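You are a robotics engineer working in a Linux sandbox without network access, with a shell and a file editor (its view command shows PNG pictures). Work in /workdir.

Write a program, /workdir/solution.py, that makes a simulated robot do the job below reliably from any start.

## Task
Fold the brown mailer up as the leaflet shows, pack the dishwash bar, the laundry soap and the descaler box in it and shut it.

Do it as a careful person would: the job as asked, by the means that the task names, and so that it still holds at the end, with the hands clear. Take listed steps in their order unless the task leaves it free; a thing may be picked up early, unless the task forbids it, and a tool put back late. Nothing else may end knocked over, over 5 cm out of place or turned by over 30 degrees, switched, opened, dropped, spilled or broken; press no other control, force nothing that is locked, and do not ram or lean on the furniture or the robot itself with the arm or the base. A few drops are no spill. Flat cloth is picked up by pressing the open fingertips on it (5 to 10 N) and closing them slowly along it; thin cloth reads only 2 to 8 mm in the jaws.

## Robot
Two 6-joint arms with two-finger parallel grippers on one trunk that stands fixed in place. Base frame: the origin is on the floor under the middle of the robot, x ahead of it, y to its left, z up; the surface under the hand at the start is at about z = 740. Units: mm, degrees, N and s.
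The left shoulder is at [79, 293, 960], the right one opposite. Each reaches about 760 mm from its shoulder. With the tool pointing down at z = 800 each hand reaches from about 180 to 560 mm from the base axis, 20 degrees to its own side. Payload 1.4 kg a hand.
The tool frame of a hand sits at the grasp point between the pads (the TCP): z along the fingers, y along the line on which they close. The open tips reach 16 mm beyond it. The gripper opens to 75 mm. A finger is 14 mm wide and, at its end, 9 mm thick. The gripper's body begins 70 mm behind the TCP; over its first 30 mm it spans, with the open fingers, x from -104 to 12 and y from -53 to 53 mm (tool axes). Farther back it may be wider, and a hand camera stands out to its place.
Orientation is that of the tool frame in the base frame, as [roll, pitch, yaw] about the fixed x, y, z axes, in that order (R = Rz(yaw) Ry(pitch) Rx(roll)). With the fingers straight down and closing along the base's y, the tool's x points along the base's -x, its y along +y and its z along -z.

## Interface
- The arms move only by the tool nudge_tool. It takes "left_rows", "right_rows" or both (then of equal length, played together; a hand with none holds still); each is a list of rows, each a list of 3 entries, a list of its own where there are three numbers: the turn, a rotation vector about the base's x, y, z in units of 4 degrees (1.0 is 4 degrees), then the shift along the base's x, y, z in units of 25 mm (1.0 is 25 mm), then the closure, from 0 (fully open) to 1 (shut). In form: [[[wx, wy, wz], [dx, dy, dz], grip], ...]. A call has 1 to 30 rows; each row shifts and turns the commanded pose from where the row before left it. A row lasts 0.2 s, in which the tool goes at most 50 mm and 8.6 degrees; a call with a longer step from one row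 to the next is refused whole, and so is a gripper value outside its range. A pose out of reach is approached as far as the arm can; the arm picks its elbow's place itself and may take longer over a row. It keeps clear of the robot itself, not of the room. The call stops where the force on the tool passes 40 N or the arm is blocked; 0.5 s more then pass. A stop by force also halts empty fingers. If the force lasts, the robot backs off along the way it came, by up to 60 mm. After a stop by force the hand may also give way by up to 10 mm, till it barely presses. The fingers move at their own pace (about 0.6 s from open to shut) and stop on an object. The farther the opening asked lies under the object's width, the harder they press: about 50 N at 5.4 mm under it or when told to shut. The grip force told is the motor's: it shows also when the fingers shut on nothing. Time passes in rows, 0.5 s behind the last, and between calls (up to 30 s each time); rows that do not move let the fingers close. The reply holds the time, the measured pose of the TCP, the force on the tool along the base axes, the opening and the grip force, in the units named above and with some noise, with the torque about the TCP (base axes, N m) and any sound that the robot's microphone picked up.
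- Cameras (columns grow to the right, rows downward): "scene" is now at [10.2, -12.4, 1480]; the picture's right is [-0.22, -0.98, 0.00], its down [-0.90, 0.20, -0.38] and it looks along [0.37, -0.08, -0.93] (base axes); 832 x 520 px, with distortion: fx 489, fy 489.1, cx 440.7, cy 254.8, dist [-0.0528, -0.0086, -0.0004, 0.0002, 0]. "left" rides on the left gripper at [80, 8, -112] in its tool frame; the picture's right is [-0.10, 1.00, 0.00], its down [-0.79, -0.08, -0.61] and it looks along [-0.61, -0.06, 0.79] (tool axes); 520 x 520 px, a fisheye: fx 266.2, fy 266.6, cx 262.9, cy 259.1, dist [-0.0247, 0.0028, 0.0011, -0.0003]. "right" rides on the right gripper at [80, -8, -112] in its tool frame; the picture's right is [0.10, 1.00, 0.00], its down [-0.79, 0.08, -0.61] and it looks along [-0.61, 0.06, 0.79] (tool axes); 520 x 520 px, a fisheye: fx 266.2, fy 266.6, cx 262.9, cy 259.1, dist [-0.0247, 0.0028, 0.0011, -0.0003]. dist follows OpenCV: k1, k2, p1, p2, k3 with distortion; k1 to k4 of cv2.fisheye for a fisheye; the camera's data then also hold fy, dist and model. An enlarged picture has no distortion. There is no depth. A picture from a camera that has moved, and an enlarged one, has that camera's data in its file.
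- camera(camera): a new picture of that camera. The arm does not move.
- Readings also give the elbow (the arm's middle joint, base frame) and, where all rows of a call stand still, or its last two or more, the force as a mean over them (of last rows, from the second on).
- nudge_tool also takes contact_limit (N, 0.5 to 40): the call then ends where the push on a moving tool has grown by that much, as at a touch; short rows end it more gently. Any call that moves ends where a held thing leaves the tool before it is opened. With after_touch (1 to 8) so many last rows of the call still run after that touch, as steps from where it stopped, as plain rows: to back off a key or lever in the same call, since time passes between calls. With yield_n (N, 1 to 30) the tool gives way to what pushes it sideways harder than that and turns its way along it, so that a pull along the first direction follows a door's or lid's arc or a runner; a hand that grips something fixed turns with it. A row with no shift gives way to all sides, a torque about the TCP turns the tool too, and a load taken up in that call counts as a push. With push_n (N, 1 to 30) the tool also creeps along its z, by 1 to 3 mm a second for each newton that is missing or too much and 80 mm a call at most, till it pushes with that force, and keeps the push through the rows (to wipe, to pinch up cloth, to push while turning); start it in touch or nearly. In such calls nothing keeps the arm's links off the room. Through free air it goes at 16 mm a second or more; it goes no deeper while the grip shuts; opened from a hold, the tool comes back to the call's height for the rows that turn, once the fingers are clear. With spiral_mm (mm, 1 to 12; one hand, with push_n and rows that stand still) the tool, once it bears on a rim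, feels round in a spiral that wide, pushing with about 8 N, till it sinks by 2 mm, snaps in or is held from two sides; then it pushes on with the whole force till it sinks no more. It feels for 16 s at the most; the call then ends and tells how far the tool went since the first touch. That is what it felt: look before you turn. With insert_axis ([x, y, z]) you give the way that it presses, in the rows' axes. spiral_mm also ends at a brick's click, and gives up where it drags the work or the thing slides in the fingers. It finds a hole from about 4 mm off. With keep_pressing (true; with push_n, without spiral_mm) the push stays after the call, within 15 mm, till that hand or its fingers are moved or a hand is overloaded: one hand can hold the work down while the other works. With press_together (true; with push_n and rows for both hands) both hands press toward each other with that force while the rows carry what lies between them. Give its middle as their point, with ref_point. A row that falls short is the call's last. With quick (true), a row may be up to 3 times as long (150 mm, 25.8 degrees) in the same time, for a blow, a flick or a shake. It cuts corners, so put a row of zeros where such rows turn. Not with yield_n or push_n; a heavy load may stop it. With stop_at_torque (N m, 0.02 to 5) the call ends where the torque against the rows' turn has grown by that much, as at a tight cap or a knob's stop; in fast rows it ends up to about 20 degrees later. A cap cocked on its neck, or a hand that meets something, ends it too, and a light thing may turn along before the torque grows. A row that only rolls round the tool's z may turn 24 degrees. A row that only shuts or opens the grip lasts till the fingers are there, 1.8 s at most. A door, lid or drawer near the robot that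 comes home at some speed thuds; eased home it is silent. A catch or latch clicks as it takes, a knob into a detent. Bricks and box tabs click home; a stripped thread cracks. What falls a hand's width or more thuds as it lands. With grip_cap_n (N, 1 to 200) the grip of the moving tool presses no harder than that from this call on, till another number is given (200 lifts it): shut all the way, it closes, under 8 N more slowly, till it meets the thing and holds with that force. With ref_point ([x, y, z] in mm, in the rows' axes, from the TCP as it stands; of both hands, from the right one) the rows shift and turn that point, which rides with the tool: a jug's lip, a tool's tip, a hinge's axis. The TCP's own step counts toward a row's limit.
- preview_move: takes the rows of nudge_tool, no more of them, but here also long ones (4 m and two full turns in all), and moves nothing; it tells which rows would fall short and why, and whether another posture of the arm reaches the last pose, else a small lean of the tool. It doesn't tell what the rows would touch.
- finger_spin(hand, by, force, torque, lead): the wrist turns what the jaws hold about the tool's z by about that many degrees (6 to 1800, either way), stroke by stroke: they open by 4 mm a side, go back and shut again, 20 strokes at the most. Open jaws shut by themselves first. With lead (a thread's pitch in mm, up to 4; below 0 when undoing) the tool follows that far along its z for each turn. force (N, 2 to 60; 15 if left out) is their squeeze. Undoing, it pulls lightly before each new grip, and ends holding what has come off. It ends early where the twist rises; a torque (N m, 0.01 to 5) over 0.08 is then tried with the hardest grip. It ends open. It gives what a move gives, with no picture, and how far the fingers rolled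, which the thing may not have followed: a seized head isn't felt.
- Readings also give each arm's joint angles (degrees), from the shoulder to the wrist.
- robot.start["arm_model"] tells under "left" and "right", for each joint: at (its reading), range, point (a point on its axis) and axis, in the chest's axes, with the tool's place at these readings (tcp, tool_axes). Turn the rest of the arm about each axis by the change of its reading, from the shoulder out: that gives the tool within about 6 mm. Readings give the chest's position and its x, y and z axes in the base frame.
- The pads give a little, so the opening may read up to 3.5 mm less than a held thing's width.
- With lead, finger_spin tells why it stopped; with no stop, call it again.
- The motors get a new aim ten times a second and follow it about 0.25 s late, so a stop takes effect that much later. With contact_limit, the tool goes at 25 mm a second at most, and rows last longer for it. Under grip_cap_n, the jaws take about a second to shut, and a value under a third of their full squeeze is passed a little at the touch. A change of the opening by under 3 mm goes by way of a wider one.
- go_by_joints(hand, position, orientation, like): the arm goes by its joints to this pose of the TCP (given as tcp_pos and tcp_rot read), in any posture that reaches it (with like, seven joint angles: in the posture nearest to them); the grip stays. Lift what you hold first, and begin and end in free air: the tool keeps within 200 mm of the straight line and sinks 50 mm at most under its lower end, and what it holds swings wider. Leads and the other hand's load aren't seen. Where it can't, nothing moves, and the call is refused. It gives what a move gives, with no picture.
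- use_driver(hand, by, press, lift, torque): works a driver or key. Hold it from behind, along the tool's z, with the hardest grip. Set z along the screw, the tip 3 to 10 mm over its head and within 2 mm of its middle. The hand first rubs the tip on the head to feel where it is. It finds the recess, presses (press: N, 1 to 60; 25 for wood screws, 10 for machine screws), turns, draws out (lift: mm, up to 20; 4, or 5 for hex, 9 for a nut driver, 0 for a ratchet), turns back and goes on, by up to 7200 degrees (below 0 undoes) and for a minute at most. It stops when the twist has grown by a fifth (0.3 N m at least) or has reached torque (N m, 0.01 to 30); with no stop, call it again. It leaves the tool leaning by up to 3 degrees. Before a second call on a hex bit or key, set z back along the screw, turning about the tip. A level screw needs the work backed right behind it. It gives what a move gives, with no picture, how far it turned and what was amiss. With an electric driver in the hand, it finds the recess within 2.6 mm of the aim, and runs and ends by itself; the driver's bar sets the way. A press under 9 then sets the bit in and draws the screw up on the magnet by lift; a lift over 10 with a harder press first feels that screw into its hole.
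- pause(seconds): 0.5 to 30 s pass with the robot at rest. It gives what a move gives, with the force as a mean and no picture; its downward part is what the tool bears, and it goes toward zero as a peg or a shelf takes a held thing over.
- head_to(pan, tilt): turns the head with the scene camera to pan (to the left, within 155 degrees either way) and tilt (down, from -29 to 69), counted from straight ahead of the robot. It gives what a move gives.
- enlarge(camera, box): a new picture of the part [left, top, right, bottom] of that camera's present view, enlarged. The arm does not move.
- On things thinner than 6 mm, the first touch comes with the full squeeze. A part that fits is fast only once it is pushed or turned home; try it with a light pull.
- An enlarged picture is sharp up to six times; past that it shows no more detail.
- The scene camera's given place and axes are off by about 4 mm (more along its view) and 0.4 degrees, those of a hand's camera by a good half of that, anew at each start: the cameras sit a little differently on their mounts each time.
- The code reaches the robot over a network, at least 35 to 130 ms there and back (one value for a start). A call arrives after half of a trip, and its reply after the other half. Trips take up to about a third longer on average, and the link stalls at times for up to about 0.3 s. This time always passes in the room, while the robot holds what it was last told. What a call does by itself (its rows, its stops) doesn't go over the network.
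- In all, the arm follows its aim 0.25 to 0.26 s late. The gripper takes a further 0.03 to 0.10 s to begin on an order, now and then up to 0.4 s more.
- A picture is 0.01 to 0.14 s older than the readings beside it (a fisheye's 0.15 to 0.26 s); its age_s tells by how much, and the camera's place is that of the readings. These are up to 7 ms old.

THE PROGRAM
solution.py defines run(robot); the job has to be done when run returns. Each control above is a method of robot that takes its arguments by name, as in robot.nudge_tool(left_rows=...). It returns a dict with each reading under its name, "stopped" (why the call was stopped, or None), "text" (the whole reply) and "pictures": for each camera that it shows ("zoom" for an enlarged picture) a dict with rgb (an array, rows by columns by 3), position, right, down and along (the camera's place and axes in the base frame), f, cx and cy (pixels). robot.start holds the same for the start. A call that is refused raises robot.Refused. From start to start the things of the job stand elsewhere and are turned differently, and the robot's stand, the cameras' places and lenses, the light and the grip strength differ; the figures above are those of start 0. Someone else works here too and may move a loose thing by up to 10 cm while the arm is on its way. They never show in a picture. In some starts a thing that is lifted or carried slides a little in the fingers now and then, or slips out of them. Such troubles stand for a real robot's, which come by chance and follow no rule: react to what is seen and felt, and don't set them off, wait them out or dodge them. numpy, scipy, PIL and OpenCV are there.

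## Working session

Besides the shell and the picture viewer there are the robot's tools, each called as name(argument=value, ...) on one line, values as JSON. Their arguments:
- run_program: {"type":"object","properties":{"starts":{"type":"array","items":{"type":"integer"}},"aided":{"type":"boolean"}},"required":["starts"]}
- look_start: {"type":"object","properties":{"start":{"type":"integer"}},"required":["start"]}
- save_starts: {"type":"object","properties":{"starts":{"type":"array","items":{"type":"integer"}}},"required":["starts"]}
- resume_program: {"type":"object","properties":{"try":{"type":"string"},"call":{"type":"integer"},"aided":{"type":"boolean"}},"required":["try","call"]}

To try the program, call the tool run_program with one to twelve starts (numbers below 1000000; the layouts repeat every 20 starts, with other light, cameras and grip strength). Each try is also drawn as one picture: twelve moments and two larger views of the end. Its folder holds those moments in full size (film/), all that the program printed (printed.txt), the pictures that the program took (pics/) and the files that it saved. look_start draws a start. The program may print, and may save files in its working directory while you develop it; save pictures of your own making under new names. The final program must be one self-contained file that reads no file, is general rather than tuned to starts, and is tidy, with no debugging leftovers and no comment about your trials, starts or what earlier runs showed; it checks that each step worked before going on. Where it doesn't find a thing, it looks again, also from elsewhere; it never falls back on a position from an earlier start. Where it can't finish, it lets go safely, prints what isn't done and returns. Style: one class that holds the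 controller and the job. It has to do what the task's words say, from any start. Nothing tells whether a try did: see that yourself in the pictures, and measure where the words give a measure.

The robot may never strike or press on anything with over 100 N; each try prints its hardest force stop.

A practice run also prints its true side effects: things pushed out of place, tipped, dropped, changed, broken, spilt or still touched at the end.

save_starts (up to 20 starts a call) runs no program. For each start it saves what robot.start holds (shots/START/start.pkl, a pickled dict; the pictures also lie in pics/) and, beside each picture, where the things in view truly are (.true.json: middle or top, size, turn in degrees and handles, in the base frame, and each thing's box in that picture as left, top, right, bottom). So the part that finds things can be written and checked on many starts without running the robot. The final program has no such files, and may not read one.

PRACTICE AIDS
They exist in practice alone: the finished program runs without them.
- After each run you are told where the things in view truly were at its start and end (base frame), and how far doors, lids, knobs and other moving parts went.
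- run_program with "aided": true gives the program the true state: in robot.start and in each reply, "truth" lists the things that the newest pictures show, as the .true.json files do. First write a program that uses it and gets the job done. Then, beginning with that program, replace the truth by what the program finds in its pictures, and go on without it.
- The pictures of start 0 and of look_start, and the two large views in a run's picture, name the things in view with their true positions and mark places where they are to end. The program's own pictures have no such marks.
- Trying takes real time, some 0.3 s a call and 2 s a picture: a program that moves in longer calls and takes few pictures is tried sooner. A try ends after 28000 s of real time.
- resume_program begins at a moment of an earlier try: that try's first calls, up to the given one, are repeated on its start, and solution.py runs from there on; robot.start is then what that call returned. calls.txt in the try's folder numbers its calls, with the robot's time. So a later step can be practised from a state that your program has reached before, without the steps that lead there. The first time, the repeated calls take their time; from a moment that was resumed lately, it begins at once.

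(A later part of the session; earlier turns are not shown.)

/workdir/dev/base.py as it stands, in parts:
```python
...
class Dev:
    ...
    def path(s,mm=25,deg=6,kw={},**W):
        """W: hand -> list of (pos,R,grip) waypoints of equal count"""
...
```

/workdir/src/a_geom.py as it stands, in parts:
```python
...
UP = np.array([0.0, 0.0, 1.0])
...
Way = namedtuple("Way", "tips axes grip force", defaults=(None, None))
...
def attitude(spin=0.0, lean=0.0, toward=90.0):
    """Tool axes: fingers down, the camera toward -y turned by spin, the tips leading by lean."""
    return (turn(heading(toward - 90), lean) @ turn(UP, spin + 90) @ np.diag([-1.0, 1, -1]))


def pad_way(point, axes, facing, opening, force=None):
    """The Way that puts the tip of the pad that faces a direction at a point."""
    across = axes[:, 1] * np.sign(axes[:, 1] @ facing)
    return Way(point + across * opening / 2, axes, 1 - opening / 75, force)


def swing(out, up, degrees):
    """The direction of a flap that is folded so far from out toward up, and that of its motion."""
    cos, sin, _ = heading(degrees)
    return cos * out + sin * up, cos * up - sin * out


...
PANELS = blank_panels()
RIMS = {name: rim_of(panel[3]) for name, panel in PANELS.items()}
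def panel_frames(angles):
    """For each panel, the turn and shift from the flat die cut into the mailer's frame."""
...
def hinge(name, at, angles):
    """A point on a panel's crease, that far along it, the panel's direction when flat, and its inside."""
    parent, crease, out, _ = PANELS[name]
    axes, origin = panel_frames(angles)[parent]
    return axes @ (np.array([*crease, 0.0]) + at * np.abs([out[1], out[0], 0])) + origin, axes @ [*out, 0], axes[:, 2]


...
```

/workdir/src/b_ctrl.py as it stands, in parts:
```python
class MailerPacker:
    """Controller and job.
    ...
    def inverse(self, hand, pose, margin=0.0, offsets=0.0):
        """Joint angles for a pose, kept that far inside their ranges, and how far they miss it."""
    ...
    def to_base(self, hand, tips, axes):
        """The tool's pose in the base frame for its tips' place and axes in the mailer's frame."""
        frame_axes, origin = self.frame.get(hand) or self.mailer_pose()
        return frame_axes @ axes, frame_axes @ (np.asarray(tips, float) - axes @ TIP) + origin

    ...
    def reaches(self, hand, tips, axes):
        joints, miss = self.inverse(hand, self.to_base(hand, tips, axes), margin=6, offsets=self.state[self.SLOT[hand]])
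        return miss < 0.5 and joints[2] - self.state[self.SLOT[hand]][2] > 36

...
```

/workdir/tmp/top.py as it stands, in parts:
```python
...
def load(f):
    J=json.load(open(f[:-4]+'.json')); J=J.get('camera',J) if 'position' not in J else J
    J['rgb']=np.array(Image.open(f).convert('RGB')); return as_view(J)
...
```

run_program(starts=[13,14,17], aided=true)

```text
start 13: the program ran to its end; ended at 166 s after 126 calls; force stops 0; side effects: parcel is still touched; picture: runs/051_start13/film.png
truly, at the start (base frame, mm): brown mailer middle [332.0, -106.0, 741.0], turned -83.0 degrees; dishwash bar middle [513.0, 208.0, 752.0], turned 72.0 degrees; brown mailer inside top [336.0, -106.0, 743.0], turned -83.0 degrees; laundry soap middle [431.0, 230.0, 752.0], turned 75.0 degrees; descaler box middle [349.0, 252.0, 752.0], turned 78.0 degrees; picking tray middle [431.0, 230.0, 745.0], turned 75.0 degrees; brown mailer left front ear middle [220.0, 16.0, 741.0], turned to -0.0 degrees (shut 90.0, open 0.0); brown mailer front wall middle [235.0, -118.0, 741.0], turned to 0.0 degrees (shut 90.0, open 0.0); brown mailer left outer wall middle [315.0, 33.0, 741.0], turned to 0.0 degrees (shut 90.0, open 0.0); shelf divider middle [360.0, 397.0, 775.0], turned 0.0 degrees; shelf divider middle [410.0, 397.0, 775.0], turned 0.0 degrees; shelf divider middle [310.0, 397.0, 775.0], turned 0.0 degrees; brown mailer left wall top middle [311.0, 67.0, 741.0], turned to 0.0 degrees (shut 90.0, open 0.0); shelf divider middle [460.0, 397.0, 775.0], turned 0.0 degrees; divider holder middle [410.0, 397.0, 750.0], turned -90.0 degrees; brown mailer left inner wall middle [307.0, 101.0, 741.0], turned to 0.0 degrees (shut 90.0, open 0.0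)
truly, at the end (base frame, mm): brown mailer middle [338.0, -104.0, 741.0], turned -95.0 degrees; dishwash bar middle [513.0, 208.0, 752.0], turned 72.0 degrees; brown mailer inside top [342.0, -105.0, 743.0], turned -95.0 degrees; laundry soap middle [431.0, 230.0, 752.0], turned 75.0 degrees; descaler box middle [349.0, 252.0, 752.0], turned 78.0 degrees; brown mailer back wall middle [418.0, -111.0, 770.0], turned to 64.6 degrees (shut 90.0, open 0.0); brown mailer left outer wall middle [349.0, 35.0, 742.0], turned to 0.7 degrees (shut 90.0, open 0.0); brown mailer left back ear middle [430.0, 24.0, 768.0], turned to -3.7 degrees (shut 90.0, open 0.0); brown mailer front wall middle [241.0, -96.0, 742.0], turned to 0.2 degrees (shut 90.0, open 0.0); brown mailer lid middle [495.0, -117.0, 787.0], turned to -74.7 degrees (shut 90.0, open 0.0); brown mailer left wall top middle [352.0, 70.0, 742.0], turned to 0.3 degrees (shut 90.0, open 0.0); brown mailer left inner wall middle [355.0, 104.0, 743.0], turned to 0.1 degrees (shut 90.0, open 0.0); brown mailer left front ear middle [253.0, 38.0, 742.0], turned to 1.2 degrees (shut 90.0, open 0.0); brown mailer left lid wing middle [509.0, -22.0, 810.0], turned to 93.2 degrees (shut 90.0, open 0.0); brown mailer right outer wall middle [327.0, -244.0, 742.0], turned to 0.0 degrees (shut 90.0, open 0.0); brown mailer right back ear middle [409.0, -245.0, 768.0], turned to -3.7 degrees (shut 90.0, open 0.0)
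truly, parts that move: brown mailer left front ear turns from 90 (shut) to 0 (open) degrees: -0 at the start, -0 to 1.2 on the way, 1.2 at the end; brown mailer front wall turns from 90 (shut) to 0 (open) degrees: 0 at the start, 0 to 0.2 on the way, 0.2 at the end; brown mailer left outer wall turns from 90 (shut) to 0 (open) degrees: 0 at the start, 0 to 1.4 on the way, 0.7 at the end; brown mailer left wall top turns from 90 (shut) to 0 (open) degrees: 0 at the start, 0 to 0.3 on the way, 0.3 at the end; brown mailer left inner wall turns from 90 (shut) to 0 (open) degrees: 0 at the start, 0 to 0.1 on the way, 0.1 at the end; brown mailer right inner wall turns from 90 (shut) to 0 (open) degrees: 0 at the start, 0 to 0 on the way, -0 at the end; brown mailer right wall top turns from 90 (shut) to 0 (open) degrees: 0 at the start, 0 to 0 on the way, -0 at the end; brown mailer right front ear turns from 90 (shut) to 0 (open) degrees: -0 at the start, -0 to -0 on the way, 0 at the end
  look 3 scene 347 0.99 chg [-6.5 -2.4 -1.1  0.1 -0.3  0.4] M [ 329.3 -108.2  -82.8] 
  tips right True [ 3.1 -3.2 -2.1]
  look 7 right 196 0.99 chg [ 3.7  6.2  1.3  2.3 -1.2  0. ] M [ 327.8 -109.4  -82.9] 
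  look 9 right 174 0.99 chg [ 0.5 -2.5  0.2 -0.3  0.1  0.4] M [ 327.4 -108.9  -82.9] 
  look 11 right 199 0.98 chg [-1.5  1.4 -0.4  0.5  0.1 -0.5] M [ 327.  -106.5  -83. ] 
  tips left True [ 1.   1.4 -0.2]
  look 16 left 188 1.00 chg [  8.9 -26.4  24.9  -4.7  -6.1  -2.4] M [ 325.  -103.9  -82.9] 
  look 18 left 189 0.98 chg [ -5.6   9.5 -12.6   1.3   1.   -0.4] M [ 323.3 -104.   -82.6] 
  look 20 left 213 0.99 chg [-3.8  0.4 -7.1  0.2  0.6  0.5] M [ 323.4 -104.8  -82.6] 
MARK cal 20 t 28.7 [[332.0, -106.0, 741.0] -83.0  ]
  look 30 right 179 0.99 chg [ -7.3 -13.9   0.9   0.1   0.2  -5.7] M [ 316.  -108.   -65.6] 
  look 40 right 172 0.98 chg [-2.7 -5.2  1.3  0.1  0.1 -2.3] M [ 312.5 -109.   -60.6] 
MARK slid 40 t 50.5 [[322.0, -113.0, 742.0] -61.0  ]
  look 51 right 104 0.95 chg [ 2.9 -2.1 -0.1 -0.  -0.  -0.1] M [ 314.9 -109.7  -60.8] rw=0
MARK rw 66 t 83.0 [[322.0, -113.0, 742.0] -61.0  rlw=95]
  look 75 left 119 0.91 chg [-6.8  4.6 -6.5  0.5  0.5  0.2] M [ 312.  -106.5  -60.6] rw=90 lw=-1
   STOP 87 stopped in row 10 (left hand): the held thing left the tool; the commanded pose is now the measured one
MARK lw 92 t 116.6 [[325.0, -115.0, 742.0] -64.0  rlw=94 llw=95]
  look 100 right 168 0.81 chg [ 10.5 -19.8  -0.4  -0.2  -0.1  -2.9] M [ 321.2 -114.   -63.5] rw=93 lw=94
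116 rest r:[ 99.6 128.3  72.3] lag[ 1. -1. -4.] F[-1. -1. -1.] w2.0 [[322.0, -132.0, 748.0] -64.0 2 low=1 bw=68 rbe=-4 rlw=88 l=-76 lbe=-4 llw=93]
117 carry r:[100.  130.   66.2] lag[ 0. -1. -5.] F[-1.  3. -2.] w2.0 [[338.0, -104.0, 745.0] -95.0 2 lfe=1 low=1 bw=67 rbe=-4 rlw=89 l=-75 lbe=-4 llw=93?]
  look 120 right 176 0.79 chg [-11.1  -4.1   0.3   0.    0.    1. ] M [ 332.5 -100.7  -94.1] rw=90 lw=92 b=64 l=-74
MARK z 120 t 153.2 [[338.0, -104.0, 741.0] -95.0  lfe=1 bw=65 rbe=-4 rlw=89 l=-75 lbe=-4 llw=93?]
   SHORT 126 left hand out of reach, approached as far as the arm can: row 6 (row 6: the arm would meet the other arm; short by 16.0 mm and 6.0 degrees)
GAVE UP the left hand was stopped on its way
126 end l:[-185.7  -50.8  121.1] lag[0. 0. 0.] F[-1.  1.  2.] w37.1 r:[-39.9  15.9  -0.2] lag[  8. -15.  14.] F[-3.  2. 29.] w0.0 [[338.0, -104.0, 741.0] -95.0  lfe=1 bw=65 rbe=-4 rlw=89? l=-75 lbe=-4 llw=93]

start 14: the program ran to its end; ended at 159 s after 110 calls; force stops 0; side effects: parcel is still touched; picture: runs/051_start14/film.png
truly, at the start (base frame, mm): brown mailer middle [324.0, -141.0, 741.0], turned -85.0 degrees; dishwash bar middle [511.0, 231.0, 752.0], turned 101.0 degrees; brown mailer inside top [328.0, -141.0, 743.0], turned -85.0 degrees; laundry soap middle [428.0, 210.0, 752.0], turned 104.0 degrees; descaler box middle [346.0, 190.0, 752.0], turned 107.0 degrees; brown mailer left outer wall middle [312.0, -2.0, 741.0], turned to 0.0 degrees (shut 90.0, open 0.0); brown mailer back wall middle [422.0, -132.0, 741.0], turned to -0.0 degrees (shut 90.0, open 0.0); brown mailer front wall middle [227.0, -150.0, 741.0], turned to 0.0 degrees (shut 90.0, open 0.0); brown mailer left wall top middle [309.0, 33.0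, 741.0], turned to 0.0 degrees (shut 90.0, open 0.0); brown mailer left back ear middle [409.0, 2.0, 741.0], turned to 0.0 degrees (shut 90.0, open 0.0); brown mailer left front ear middle [216.0, -15.0, 741.0], turned to -0.0 degrees (shut 90.0, open 0.0); bath cleaner card middle [246.0, 574.0, 778.0], turned -90.0 degrees; shelf divider middle [310.0, 397.0, 775.0], turned 0.0 degrees; brown mailer left inner wall middle [306.0, 67.0, 741.0], turned to 0.0 degrees (shut 90.0, open 0.0); shelf divider middle [360.0, 397.0, 775.0], turned 0.0 degrees; brown mailer right outer wall middle [336.0, -280.0, 741.0], turned to 0.0 degrees (shut 90.0, open 0.0)
truly, at the end (base frame, mm): brown mailer middle [329.0, -143.0, 741.0], turned -94.0 degrees; dishwash bar middle [511.0, 231.0, 752.0], turned 100.0 degrees; brown mailer inside top [333.0, -144.0, 743.0], turned -94.0 degrees; laundry soap middle [428.0, 211.0, 752.0], turned 104.0 degrees; descaler box middle [346.0, 190.0, 752.0], turned 107.0 degrees; brown mailer back wall middle [410.0, -149.0, 770.0], turned to 62.8 degrees (shut 90.0, open 0.0); brown mailer left outer wall middle [339.0, -4.0, 742.0], turned to 0.7 degrees (shut 90.0, open 0.0); brown mailer left back ear middle [420.0, -15.0, 768.0], turned to -2.3 degrees (shut 90.0, open 0.0); brown mailer front wall middle [232.0, -136.0, 742.0], turned to 0.2 degrees (shut 90.0, open 0.0); brown mailer left wall top middle [342.0, 31.0, 742.0], turned to 0.4 degrees (shut 90.0, open 0.0); brown mailer lid middle [488.0, -155.0, 785.0], turned to -73.6 degrees (shut 90.0, open 0.0); brown mailer left inner wall middle [344.0, 65.0, 743.0], turned to 0.2 degrees (shut 90.0, open 0.0); brown mailer left front ear middle [242.0, -2.0, 742.0], turned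 to 0.9 degrees (shut 90.0, open 0.0); brown mailer left lid wing middle [501.0, -59.0, 808.0], turned to 90.7 degrees (shut 90.0, open 0.0); brown mailer right outer wall middle [319.0, -283.0, 742.0], turned to 0.6 degrees (shut 90.0, open 0.0); brown mailer right back ear middle [401.0, -284.0, 768.0], turned to -2.3 degrees (shut 90.0, open 0.0)
truly, parts that move: brown mailer left outer wall turns from 90 (shut) to 0 (open) degrees: 0 at the start, 0 to 1.6 on the way, 0.7 at the end; brown mailer back wall turns from 90 (shut) to 0 (open) degrees: -0 at the start, -0.1 to 141.9 on the way, 62.8 at the end; brown mailer front wall turns from 90 (shut) to 0 (open) degrees: 0 at the start, 0 to 0.2 on the way, 0.2 at the end; brown mailer left wall top turns from 90 (shut) to 0 (open) degrees: 0 at the start, 0 to 0.4 on the way, 0.4 at the end; brown mailer left back ear turns from 90 (shut) to 0 (open) degrees: 0 at the start, -8.1 to 0.2 on the way, -2.3 at the end; brown mailer left front ear turns from 90 (shut) to 0 (open) degrees: -0 at the start, -0 to 0.9 on the way, 0.9 at the end; brown mailer left inner wall turns from 90 (shut) to 0 (open) degrees: 0 at the start, 0 to 0.2 on the way, 0.2 at the end; brown mailer right outer wall turns from 90 (shut) to 0 (open) degrees: 0 at the start, 0 to 0.6 on the way, 0.6 at the end
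  look 3 scene 345 0.99 chg [-7.6 -1.   6.  -0.  -0.4  0.3] M [ 318.3 -144.2  -84.4] 
  tips right True [ 1.5 -1.   1.4]
  look 7 right 194 0.99 chg [ 6.8  3.6  1.2  0.2 -2.2  1.1] M [ 317.2 -144.9  -84.4] 
  look 9 right 176 0.99 chg [-1.2 -2.3 -0.7 -0.3 -0.   0.1] M [ 316.4 -144.1  -84.5] 
  look 11 right 209 0.99 chg [-0.   1.   0.4  0.2  0.2 -0.1] M [ 316.7 -143.   -84.5] 
  tips left True [ 3.6 -0.1 -2.3]
  look 16 left 200 0.99 chg [ 8.8  1.8  3.4 -1.7  1.9 -0.2] M [ 319.4 -145.4  -84.7] 
  look 18 left 174 0.99 chg [ 0.9 -1.2  0.2  0.5 -0.  -0.1] M [ 320.1 -146.4  -84.7] 
  look 20 left 212 0.99 chg [ 0.5 -0.3  0.   0.2  0.3 -0.1] M [ 320.6 -146.8  -84.8] 
MARK cal 20 t 27.5 [[324.0, -141.0, 741.0] -85.0  ]
  look 30 right 177 0.97 chg [ -2.2 -13.8  -0.1   0.3   0.   -4.3] M [ 314.8 -127.4  -62.5] 
MARK slid 30 t 40.6 [[320.0, -123.0, 742.0] -63.0  ]
  look 40 right 106 0.95 chg [ 3.1 -1.9 -0.  -0.1 -0.1  0. ] M [ 317.3 -128.3  -62.6] rw=0
MARK rw 55 t 75.0 [[320.0, -123.0, 742.0] -63.0  rlw=95]
  look 64 left 124 0.99 chg [-0.4  1.7 -4.   0.4  0.2 -0.3] M [ 316.5 -125.8  -62.9] rw=89 lw=2
MARK lw 79 t 108.8 [[323.0, -125.0, 742.0] -65.0  rlw=94 llw=92]
  look 87 right 179 0.93 chg [  7.  -15.9  -0.7  -0.1  -0.1  -2.5] M [ 322.5 -131.3  -65.3] rw=94 lw=91
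100 rest r:[ 93.6 129.5  78.9] lag[-3.  0. -0.] F[ 0. -4. -0.] w1.8 [[313.0, -139.0, 752.0] -65.0 3 low=2 bw=65 lbe=-2 rbe=-2 rlw=87 l=-75 llw=91]
101 carry r:[ 95.3 127.7  73.1] lag[-2. -3. -1.] F[-2.  3. -1.] w1.8 [[329.0, -143.0, 748.0] -94.0 3 low=2 bw=64 lbe=-2 rbe=-2 rlw=87 l=-74 llw=91?]
  look 104 right 183 0.89 chg [-15.4   0.3   0.2  -0.1   0.1   1.2] M [ 328.1 -146.5  -93.8] rw=89 lw=90 b=63 l=-73
MARK z 104 t 145.6 [[329.0, -143.0, 741.0] -94.0  bw=63 lbe=-2 rbe=-2 rlw=88 l=-74 llw=91?]
   SHORT 110 left hand out of reach, approached as far as the arm can: row 4 (row 4: the arm would meet the other arm; short by 9.0 mm and 4.0 degrees)
GAVE UP the left hand was stopped on its way
110 end l:[-214.   -40.6  130. ] lag[0. 0. 0.] F[ 0. -1. -1.] w74.5 r:[-42.   15.8   1.6] lag[  8. -14.  13.] F[ 1. -2. 16.] w0.0 [[329.0, -143.0, 741.0] -94.0  bw=63 lbe=-2 rbe=-2 rlw=88? l=-74 llw=91]

start 17: the program ran to its end; ended at 161 s after 119 calls; force stops 0; side effects: parcel is still touched; picture: runs/051_start17/film.png
truly, at the start (base frame, mm): brown mailer middle [333.0, -169.0, 741.0], turned -89.0 degrees; dishwash bar middle [358.0, 175.0, 752.0], turned -110.0 degrees; brown mailer inside top [337.0, -169.0, 743.0], turned -89.0 degrees; laundry soap middle [439.0, 151.0, 752.0], turned -107.0 degrees; descaler box middle [520.0, 127.0, 752.0], turned -103.0 degrees; brown mailer back wall middle [431.0, -168.0, 741.0], turned to -0.0 degrees (shut 90.0, open 0.0); brown mailer front wall middle [235.0, -170.0, 741.0], turned to 0.0 degrees (shut 90.0, open 0.0); brown mailer right outer wall middle [334.0, -309.0, 741.0], turned to 0.0 degrees (shut 90.0, open 0.0); brown mailer right back ear middle [431.0, -303.0, 741.0],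 turned to 0.0 degrees (shut 90.0, open 0.0); brown mailer right wall top middle [335.0, -344.0, 741.0], turned to 0.0 degrees (shut 90.0, open 0.0); brown mailer left outer wall middle [331.0, -29.0, 741.0], turned to 0.0 degrees (shut 90.0, open 0.0); brown mailer right front ear middle [238.0, -305.0, 741.0], turned to 0.0 degrees (shut 90.0, open 0.0); brown mailer left inner wall middle [330.0, 40.0, 741.0], turned to 0.0 degrees (shut 90.0, open 0.0); brown mailer left back ear middle [428.0, -33.0, 741.0], turned to 0.0 degrees (shut 90.0, open 0.0); brown mailer lid middle [527.0, -167.0, 741.0], turned to -0.0 degrees (shut 90.0, open 0.0); brown mailer left wall top middle [331.0, 6.0, 741.0], turned to 0.0 degrees (shut 90.0, open 0.0)
truly, at the end (base frame, mm): brown mailer middle [337.0, -174.0, 741.0], turned -94.0 degrees; dishwash bar middle [358.0, 175.0, 752.0], turned -110.0 degrees; brown mailer inside top [341.0, -174.0, 743.0], turned -94.0 degrees; laundry soap middle [439.0, 151.0, 752.0], turned -107.0 degrees; descaler box middle [520.0, 127.0, 752.0], turned -103.0 degrees; brown mailer back wall middle [417.0, -179.0, 770.0], turned to 64.3 degrees (shut 90.0, open 0.0); brown mailer left outer wall middle [346.0, -34.0, 742.0], turned to 0.6 degrees (shut 90.0, open 0.0); brown mailer left back ear middle [426.0, -44.0, 768.0], turned to -2.7 degrees (shut 90.0, open 0.0); brown mailer front wall middle [239.0, -167.0, 742.0], turned to 0.4 degrees (shut 90.0, open 0.0); brown mailer left wall top middle [348.0, 1.0, 742.0], turned to 0.1 degrees (shut 90.0, open 0.0); brown mailer lid middle [495.0, -184.0, 793.0], turned to -69.1 degrees (shut 90.0, open 0.0); brown mailer left inner wall middle [350.0, 35.0, 743.0], turned to 0.1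 degrees (shut 90.0, open 0.0); brown mailer left front ear middle [249.0, -33.0, 742.0], turned to 1.3 degrees (shut 90.0, open 0.0); brown mailer left lid wing middle [505.0, -89.0, 816.0], turned to 93.2 degrees (shut 90.0, open 0.0); brown mailer right outer wall middle [327.0, -313.0, 742.0], turned to 0.0 degrees (shut 90.0, open 0.0); brown mailer right back ear middle [408.0, -313.0, 768.0], turned to -2.7 degrees (shut 90.0, open 0.0)
truly, parts that move: brown mailer back wall turns from 90 (shut) to 0 (open) degrees: -0 at the start, -0 to 142.3 on the way, 64.3 at the end; brown mailer front wall turns from 90 (shut) to 0 (open) degrees: 0 at the start, 0 to 0.4 on the way, 0.4 at the end; brown mailer right outer wall turns from 90 (shut) to 0 (open) degrees: 0 at the start, 0 to 0.2 on the way, 0 at the end; brown mailer right back ear turns from 90 (shut) to 0 (open) degrees: 0 at the start, -9.1 to 0.2 on the way, -2.7 at the end; brown mailer right wall top turns from 90 (shut) to 0 (open) degrees: 0 at the start, -0.1 to 0 on the way, -0.1 at the end; brown mailer left outer wall turns from 90 (shut) to 0 (open) degrees: 0 at the start, 0 to 0.6 on the way, 0.6 at the end; brown mailer right front ear turns from 90 (shut) to 0 (open) degrees: 0 at the start, 0 to 0 on the way, 0 at the end; brown mailer left inner wall turns from 90 (shut) to 0 (open) degrees: 0 at the start, 0 to 0.1 on the way, 0.1 at the end
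  look 3 scene 299 0.94 chg [-3.7  5.1  4.1 -0.  -0.3 -0.5] M [ 331.  -174.4  -89.2] 
  tips right True [-1.  -1.4 -0.8]
  look 7 right 199 0.98 chg [ 3.9  7.1  0.7 -1.6 -3.3  2.8] M [ 327.  -174.8  -89.3] 
  look 9 right 175 0.96 chg [-1.4 -1.4  0.4 -0.5 -0.2  0.1] M [ 326.2 -173.5  -89.3] 
  look 11 right 206 0.99 chg [-1.3  1.4  0.5  0.5  0.3 -0.6] M [ 326.4 -170.8  -89.4] 
  tips left True [ 1.5  2.8 -1.9]
  look 16 left 203 0.99 chg [ 7.1 -4.1  5.3 -0.  -1.4  0.3] M [ 327.5 -173.4  -89.5] 
  look 18 left 186 1.00 chg [ 1.4  0.4  0.7  0.6 -0.2 -0.2] M [ 327.9 -174.1  -89.5] 
  look 20 left 210 0.99 chg [-1.3 -1.6  0.6 -0.2  0.4  0.2] M [ 327.6 -175.3  -89.4] 
MARK cal 20 t 27.9 [[333.0, -169.0, 741.0] -89.0  ]
  look 30 right 177 0.99 chg [ -4.8 -10.5   0.4   0.1   0.1  -6.7] M [ 314.3 -193.6  -65.2] 
  look 40 right 178 0.98 chg [-1.4 -3.9 -0.   0.1 -0.  -2.2] M [ 312.2 -198.1  -60.6] 
MARK slid 40 t 50.0 [[319.0, -193.0, 741.0] -61.0  ]
  look 50 right 114 0.93 chg [ 3.6 -2.3 -1.4 -0.2 -0.2 -0.2] M [ 315.  -198.7  -60.9] rw=0
MARK rw 64 t 80.8 [[319.0, -193.0, 742.0] -61.0  rlw=92]
  look 73 left 122 0.98 chg [-2.8  2.6 -3.9  0.3  0.3 -0.1] M [ 313.2 -196.2  -60.9] rw=89 lw=1
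MARK lw 88 t 112.8 [[319.0, -192.0, 742.0] -61.0  rlw=89 llw=94]
  look 96 right 184 0.90 chg [ 3.  -3.4 -0.5 -0.1 -0.1 -0.1] M [ 315.8 -198.6  -61. ] rw=89 lw=94
109 rest r:[ 98.2 128.2  81.2] lag[-0.  1.  0.] F[-0. -2. -0.] w1.7 [[316.0, -204.0, 747.0] -60.0 3 bw=67 rbe=-3 lbe=-3 l=-72 rlw=88 llw=93]
110 carry r:[ 98.2 126.4  74.5] lag[-1. -1. -1.] F[-0.  1. -0.] w1.7 [[336.0, -173.0, 744.0] -94.0 2 bw=66 rbe=-3 lbe=-3 l=-69 rlw=88 llw=93 lfe=1]
  look 113 right 203 0.88 chg [-10.7  -1.    0.7  -0.1   0.1   1.4] M [ 332.1 -178.5  -93.7] rw=90 lw=92 b=63 l=-68
MARK z 113 t 147.8 [[337.0, -174.0, 741.0] -94.0  bw=64 rbe=-3 lbe=-3 l=-69 rlw=88 llw=93 lfe=1]
   SHORT 119 left hand out of reach, approached as far as the arm can: row 4 (row 4: the arm would meet the other arm; short by 20.0 mm and 8.0 degrees)
GAVE UP the left hand was stopped on its way
119 end l:[-223.5  -39.9  133.6] lag[0. 0. 0.] F[-0. -0.  1.] w75.1 r:[-42.7  18.3   0.7] lag[ 12. -16.  16.] F[-1.  3. 19.] w0.3 [[337.0, -174.0, 741.0] -94.0  bw=64 rbe=-3 lbe=-3 l=-69 rlw=88? llw=93 lfe=1]
```

View /workdir/runs/051_start17/film.png

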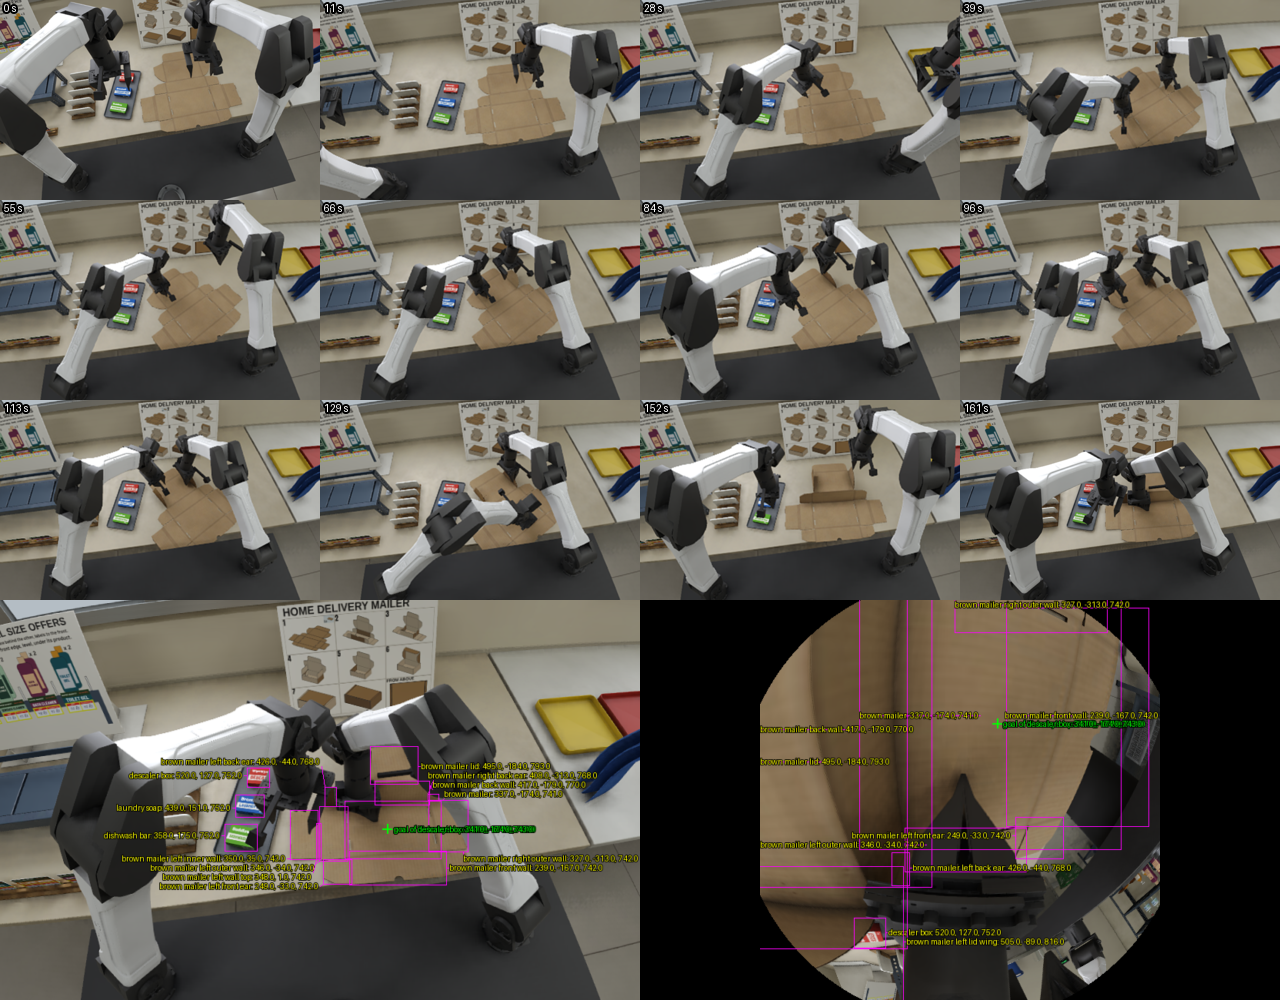

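```bash
cd /workdir && python3 - <<'E'
import pickle,numpy as np
np.set_printoptions(precision=1,suppress=True,linewidth=200)
S=pickle.load(open('shots/14/start.pkl','rb'))
for h in ('left','right'):
    m=S['arm_model'][h]
    print(h); 
    for k in m: print(' ',k,np.array(m[k]).tolist())
import glob
rows=[]
for f in sorted(glob.glob('runs/*/log.pkl')):
    L=pickle.load(open(f,'rb'))
    for i,tag,r in L:
        if 'meet the other' in r.get('text','') or 'robot itself' in r.get('text',''):
            print(f,i,[l[-110:] for l in r['text'].split('\n') if 'meet' in l][0])
E
```

```text
left
  at [-37.63, 3.34, 0.0, 94.24, 82.07, 90.48, -37.44]
  range [[-148.0, 173.0], [-88.0, 118.0], [0.0, 0.0], [2.0, 175.0], [-88.0, 88.0], [2.0, 178.0], [-118.0, 118.0]]
  point [[60.0, 300.0, -40.9], [75.9, 312.2, 0.0], [75.9, 312.2, 0.0], [88.1, 321.6, 263.6], [286.7, 474.7, 290.7], [318.3, 499.1, 217.0], [287.0, 475.4, 181.4]]
  axis [[0.0, 0.0, -1.0], [-0.6106, 0.7919, 0.0], [0.0, 0.0, 0.0], [-0.6106, 0.7919, 0.0], [-0.6106, 0.7919, 0.0], [0.7919, 0.6106, 0.0062], [0.0002, -0.0103, 0.9999]]
  slides [False, False, False, False, False, False, False]
  tcp [243.0, 476.6, 50.4]
  tool_axes [[-1.0, -0.0034, 0.0002], [-0.0034, 0.9999, 0.0103], [-0.0002, 0.0103, -0.9999]]
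right
  at [35.11, 22.95, 0.0, 82.98, 73.75, 90.08, 34.91]
  range [[-148.0, 173.0], [-88.0, 118.0], [0.0, 0.0], [2.0, 175.0], [-88.0, 88.0], [2.0, 178.0], [-118.0, 118.0]]
  point [[60.0, -300.0, -40.9], [76.3, -288.5, 0.0], [76.3, -288.5, 0.0], [160.6, -229.3, 243.1], [366.8, -84.3, 233.5], [399.5, -61.4, 159.8], [367.3, -84.0, 124.2]]
  axis [[0.0, 0.0, 1.0], [-0.5751, 0.8181, 0.0], [0.0, 0.0, 0.0], [-0.5751, 0.8181, 0.0], [-0.5751, 0.8181, 0.0], [-0.8181, -0.5751, -0.0056], [0.0054, 0.0021, -1.0]]
  slides [False, False, False, False, False, False, False]
  tcp [324.0, -83.9, -7.0]
  tool_axes [[-1.0, -0.0034, -0.0054], [-0.0034, 1.0, 0.0021], [0.0054, 0.0021, -1.0]]Traceback (most recent call last):
  File "<stdin>", line 12, in <module>
ValueError: too many values to unpack (expected 3)
```

```bash
cd /workdir && cat > coll.py <<'E'
import numpy as np
from scipy.spatial.transform import Rotation as Rot
J=[0,1,3,4,5,6]
def turn(a,d): a=np.array(a,float); return Rot.from_rotvec(a/np.linalg.norm(a)*d,degrees=True).as_matrix()
def chain(model,q):
    R,t=np.eye(3),np.array([0,0,960.]); P=[];A=[]
    for i,a in zip(J,q):
        p,ax=np.array(model['point'][i]),model['axis'][i]; P.append(R@p+t); A.append(R@ax)
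        r=turn(ax,a-model['at'][i]); R,t=R@r,t+R@(p-r@p)
    return P,A,R@np.array(model['tool_axes']).T,R@model['tcp']+t
def seg(a,b,r,name,n=None):
    n=n or max(2,int(np.linalg.norm(b-a)/8)+1); return [(a+(b-a)*f,r,name) for f in np.linspace(0,1,n)]
def hand_spheres(R,tip,w,h):
    T=lambda x,y,z: tip+R@np.array([x,y,-z]); S=[]
    S+=seg(T(-46,0,110),T(-46,0,200),29,'cyl')
    b=40+13*w/75
    for x in (-92,-70,-46,-22,0): S+=seg(T(x,-b+13,93),T(x,b-13,93),13,'body')
    sy=8 if h=='left' else -8
    S+=seg(T(84,sy,138),T(84,sy,138),20,'cam',1)+seg(T(-20,0,150),T(70,sy,148),9,'arm')
    for s in(-1,1):
        S+=seg(T(1,s*(w/2+2),3),T(0,s*(w/2+4),28),4,'fin')+seg(T(0,s*(w/2+4),28),T(-4,s*(w/2+12),68),8,'fin')+seg(T(-12,s*(w/2+3),18),T(-88,s*(w/2+12),72),6,'slant')
    return S
def spheres(model,q,w,h):
    P,A,R,p=chain(model,q); tip=p+16*R[:,2]; S=hand_spheres(R,tip,w,h)
    S+=seg(P[2],P[3],32,'fore')+seg(P[3]-A[3]*15,P[3]+A[3]*15,33,'j4')+seg(P[3],P[4],28,'l4')
    u=(P[4]-P[5]); u=A[4]*np.sign(u@A[4]); S+=seg(P[4]-u*40,P[4]+u*12,31,'j5')
    return np.array([s[0] for s in S]),np.array([s[1] for s in S]),[s[2] for s in S]
def clearance(models,ql,qr,wl,wr):
    a,ra,na=spheres(models['left'],ql,wl,'left'); b,rb,nb=spheres(models['right'],qr,wr,'right')
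    D=np.linalg.norm(a[:,None]-b[None],axis=2)-ra[:,None]-rb[None]; i,j=np.unravel_index(D.argmin(),D.shape)
    return round(D.min()),na[i],nb[j]
if __name__=='__main__':
    import pickle,glob
    M=pickle.load(open('shots/14/start.pkl','rb'))['arm_model']
    for f in sorted(glob.glob('runs/*/log.pkl')):
        L=pickle.load(open(f,'rb')); best=(999,)
        for e in L:
            i,r=e[0],e[-1]
            if not isinstance(r,dict) or 'left_joint angles' not in r: continue
            q=[np.array(r[h+'_joint angles'])[J] for h in('left','right')]
            if np.linalg.norm(np.array(r['left_tcp_pos'])-r['right_tcp_pos'])>330: continue
            c=clearance(M,*q,r['left_gripper_width'],r['right_gripper_width'])
            if 'meet the other' in r.get('text',''): print(f[5:16],i,'MEET',c)
            elif c<best: best=c+(i,)
        if best[0]<25: print(f[5:16],'free',best)
E
python3 coll.py
```

```text
022_start14 free (18, 'body', 'body', 71)
026_start14 78 MEET (27, 'body', 'body')
028_start14 57 MEET (27, 'body', 'body')
029_start14 free (21, 'body', 'body', 61)
030_start14 80 MEET (18, 'body', 'j5')
031_start14 free (18, 'body', 'cam', 120)
035_start19 89 MEET (38, 'body', 'body')
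036_start14 96 MEET (40, 'j5', 'j4')
044_start19 free (23, 'body', 'body', 92)
045_start14 48 MEET (39, 'j5', 'body')
048_start13 60 MEET (36, 'j5', 'body')
049_start13 131 MEET (16, 'body', 'body')
051_start13 126 MEET (21, 'body', 'j4')
051_start14 110 MEET (16, 'body', 'j4')
051_start17 119 MEET (10, 'body', 'j4')
```

```bash
cd /workdir && cat > plan.py <<'E'
# offline posture checks in the mailer's frame
import pickle,glob,numpy as np,coll
G={}; exec(''.join(open(f).read() for f in sorted(glob.glob('/workdir/src/[a-x]_*.py'))),G); globals().update({k:v for k,v in G.items() if not k.startswith('__')})
np.set_printoptions(precision=0,suppress=True,linewidth=200)
S=pickle.load(open('/workdir/shots/14/start.pkl','rb'))
class R: start=S
P=MailerPacker(R); MODEL=S['arm_model']
def place(x,y,yaw): P.state[18:]=x,y,yaw
def joints(h,tips,axes): return P.inverse(h,P.to_base(h,tips,axes),margin=0)[0]
def arms(l,r):
    l,r=Way(*l),Way(*r); w=lambda a: 75*(1-(1 if a.grip is None else a.grip))
    return coll.clearance(MODEL,joints('left',l.tips,l.axes),joints('right',r.tips,r.axes),w(l),w(r))
def _fill(n):
    o=np.array(PANELS[n][3],np.float32); lo,hi=o.min(0),o.max(0)
    g=[(x,y,0) for x in np.arange(lo[0],hi[0],5) for y in np.arange(lo[1],hi[1],5) if cv2.pointPolygonTest(o,(float(x),float(y)),False)>=0]
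    return np.vstack([np.array(g).reshape(-1,3),RIMS[n][0]])
FILL={n:_fill(n) for n in PANELS}
def card(h,way,angles,skip=(),near=14):
    way=Way(*way); w=75*(1-(1 if way.grip is None else way.grip)); tips=np.array(way.tips,float)
    Sp=[s for s in coll.hand_spheres(way.axes,tips,w,h) if (tips-s[0])@way.axes[:,2]>near]
    a=np.array([s[0] for s in Sp]); r=np.array([s[1] for s in Sp]); best=(999,)
    for n,(Rr,o) in panel_frames(angles).items():
        if n in skip: continue
        D=np.linalg.norm(a[:,None]-(FILL[n]@Rr.T+o)[None],axis=2).min(1)-r-1.5; i=D.argmin()
        best=min(best,(round(D[i]),Sp[i][2],n))
    return best
def plate(h,way):
    way=Way(*way); ax,p=P.to_base(h,way.tips,way.axes); w=75*(1-(1 if way.grip is None else way.grip))
    return round(min(np.hypot(max(s[0][0]-171,0),max(s[0][2]-828,0))-s[1] for s in coll.hand_spheres(ax,p+16*ax[:,2],w,h)))
E
cat > tmp/p1.py <<'E'
import sys; sys.path.insert(0,'/workdir')
from plan import *
A={'back':62,'lid':-62,'left wing':90,'right wing':90}
res=[]
for xl,ll,dx,yp,L,T in product((-75,-50),(10,20,30),(0,20),(15,),(25,35),(180,205,230)):
    worst=(999,);ok=True
    pin=Way(np.array([xl+dx,yp,3.]),attitude(90,L,T),1.)
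    for pl in ((335,-95,-95),(335,-200,-95)):
        place(*pl); root,out,up=hinge('front',xl,{}); tool=attitude(-90,ll,0)
        ws=[pad_way(root+69*out+50*UP,tool,-out,75),pad_way(root+62*out,tool,-out,75),pad_way(root+55*swing(out,up,75)[0],turn([1,0,0],8)@tool,-out,75),pad_way(root+50*swing(out,up,110)[0],turn([1,0,0],18)@tool,-out,40),pad_way(root+50*swing(out,up,150)[0],turn([1,0,0],20)@tool,-out,15)]
        ok&=P.reaches('right',pin.tips,pin.axes) and all(P.reaches('left',w.tips,w.axes) for w in ws)
        worst=min(worst,*(arms(w,pin)+(k,) for k,w in enumerate(ws)))
    res.append((worst,ok,xl,ll,dx,yp,L,T,card('right',pin,A,('floor',)),plate('left',ws[1])))
for r in sorted(res,reverse=True)[:40:2]: print(r)
E
python3 tmp/p1.py
```

```text
((22, 'fin', 'body', 2), True, -50, 30, 20, 15, 35, 230, (5, 'body', 'back'), 21)
((22, 'fin', 'body', 2), True, -50, 10, 20, 15, 35, 230, (5, 'body', 'back'), 16)
((22, 'fin', 'body', 2), True, -75, 20, 20, 15, 35, 230, (5, 'body', 'back'), 21)
((21, 'fin', 'body', 2), True, -50, 30, 0, 15, 35, 230, (5, 'body', 'back'), 21)
((21, 'fin', 'body', 2), True, -75, 30, 0, 15, 35, 230, (5, 'body', 'back'), 24)
((20, 'fin', 'body', 2), True, -50, 10, 0, 15, 35, 230, (5, 'body', 'back'), 16)
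((8, 'slant', 'body', 2), True, -50, 10, 0, 15, 25, 230, (19, 'body', 'back'), 16)
((7, 'fin', 'body', 2), True, -50, 20, 20, 15, 25, 230, (19, 'body', 'back'), 19)
((7, 'fin', 'body', 2), True, -75, 20, 20, 15, 25, 230, (19, 'body', 'back'), 21)
((6, 'slant', 'body', 2), True, -50, 30, 20, 15, 35, 205, (21, 'body', 'back'), 21)
((6, 'fin', 'body', 2), True, -50, 30, 20, 15, 25, 230, (19, 'body', 'back'), 21)
((6, 'fin', 'body', 2), True, -50, 20, 0, 15, 25, 230, (19, 'body', 'back'), 19)
((6, 'fin', 'body', 2), True, -75, 30, 0, 15, 25, 230, (19, 'body', 'back'), 24)
((3, 'fin', 'body', 2), True, -50, 20, 20, 15, 35, 205, (21, 'body', 'back'), 19)
((1, 'fin', 'body', 2), True, -50, 30, 0, 15, 35, 205, (21, 'body', 'back'), 21)
((1, 'fin', 'body', 2), True, -50, 10, 20, 15, 35, 205, (21, 'body', 'back'), 16)
((1, 'fin', 'body', 2), True, -75, 20, 0, 15, 35, 205, (21, 'body', 'back'), 21)
((0, 'fin', 'body', 2), True, -50, 10, 0, 15, 35, 205, (21, 'body', 'back'), 16)
((-6, 'fin', 'body', 2), True, -50, 20, 20, 15, 25, 205, (31, 'body', 'back'), 19)
((-7, 'fin', 'body', 2), True, -50, 20, 0, 15, 25, 205, (31, 'body', 'back'), 19)
```

```bash
cd /workdir && sed -i 's/turn(\[1,0,0\],8)@tool,-out,75)/turn([1,0,0],8)@tool,-out,35)/; s/turn(\[1,0,0\],18)@tool,-out,40)/turn([1,0,0],18)@tool,-out,24)/; s/product((-75,-50),(10,20,30),(0,20),(15,),(25,35),(180,205,230))/product((-60,),(10,20,30),(0,20),(15,30),(20,30),(180,205,230,255))/' tmp/p1.py && python3 tmp/p1.py
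```

```text
((37, 'fin', 'slant', 4), True, -60, 30, 20, 30, 30, 255, (-9, 'body', 'left wing'), 22)
((37, 'fin', 'fin', 4), True, -60, 30, 0, 30, 30, 255, (-9, 'body', 'left wing'), 22)
((36, 'fin', 'slant', 4), True, -60, 20, 20, 30, 30, 230, (3, 'body', 'back'), 20)
((35, 'fin', 'slant', 4), True, -60, 20, 0, 30, 30, 230, (3, 'body', 'back'), 20)
((34, 'fin', 'slant', 4), True, -60, 30, 0, 30, 30, 230, (3, 'body', 'back'), 22)
((28, 'j5', 'fore', 2), True, -60, 20, 0, 30, 30, 255, (-9, 'body', 'left wing'), 20)
((27, 'body', 'body', 4), True, -60, 30, 20, 30, 20, 255, (7, 'body', 'left wing'), 22)
((27, 'body', 'body', 4), True, -60, 10, 0, 30, 20, 230, (16, 'body', 'back'), 17)
((25, 'body', 'body', 4), True, -60, 20, 0, 30, 20, 230, (16, 'body', 'back'), 20)
((24, 'body', 'body', 4), True, -60, 20, 20, 30, 20, 230, (16, 'body', 'back'), 20)
((23, 'fin', 'slant', 4), True, -60, 30, 20, 15, 30, 255, (4, 'body', 'back'), 22)
((23, 'fin', 'slant', 4), True, -60, 10, 20, 15, 30, 255, (4, 'body', 'back'), 17)
((23, 'body', 'body', 4), True, -60, 20, 20, 30, 30, 205, (14, 'body', 'back'), 20)
((22, 'fin', 'slant', 4), True, -60, 20, 20, 15, 30, 230, (12, 'body', 'back'), 20)
((22, 'fin', 'fin', 4), True, -60, 30, 0, 15, 30, 255, (3, 'body', 'left wing'), 22)
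((22, 'body', 'body', 4), True, -60, 10, 20, 30, 30, 205, (14, 'body', 'back'), 17)
((21, 'body', 'body', 4), True, -60, 30, 20, 30, 20, 230, (16, 'body', 'back'), 22)
((21, 'body', 'body', 4), True, -60, 20, 0, 30, 30, 205, (14, 'body', 'back'), 20)
((20, 'fin', 'slant', 4), True, -60, 30, 0, 15, 30, 230, (12, 'body', 'back'), 22)
((20, 'body', 'body', 4), True, -60, 30, 0, 30, 20, 230, (16, 'body', 'back'), 22)
```

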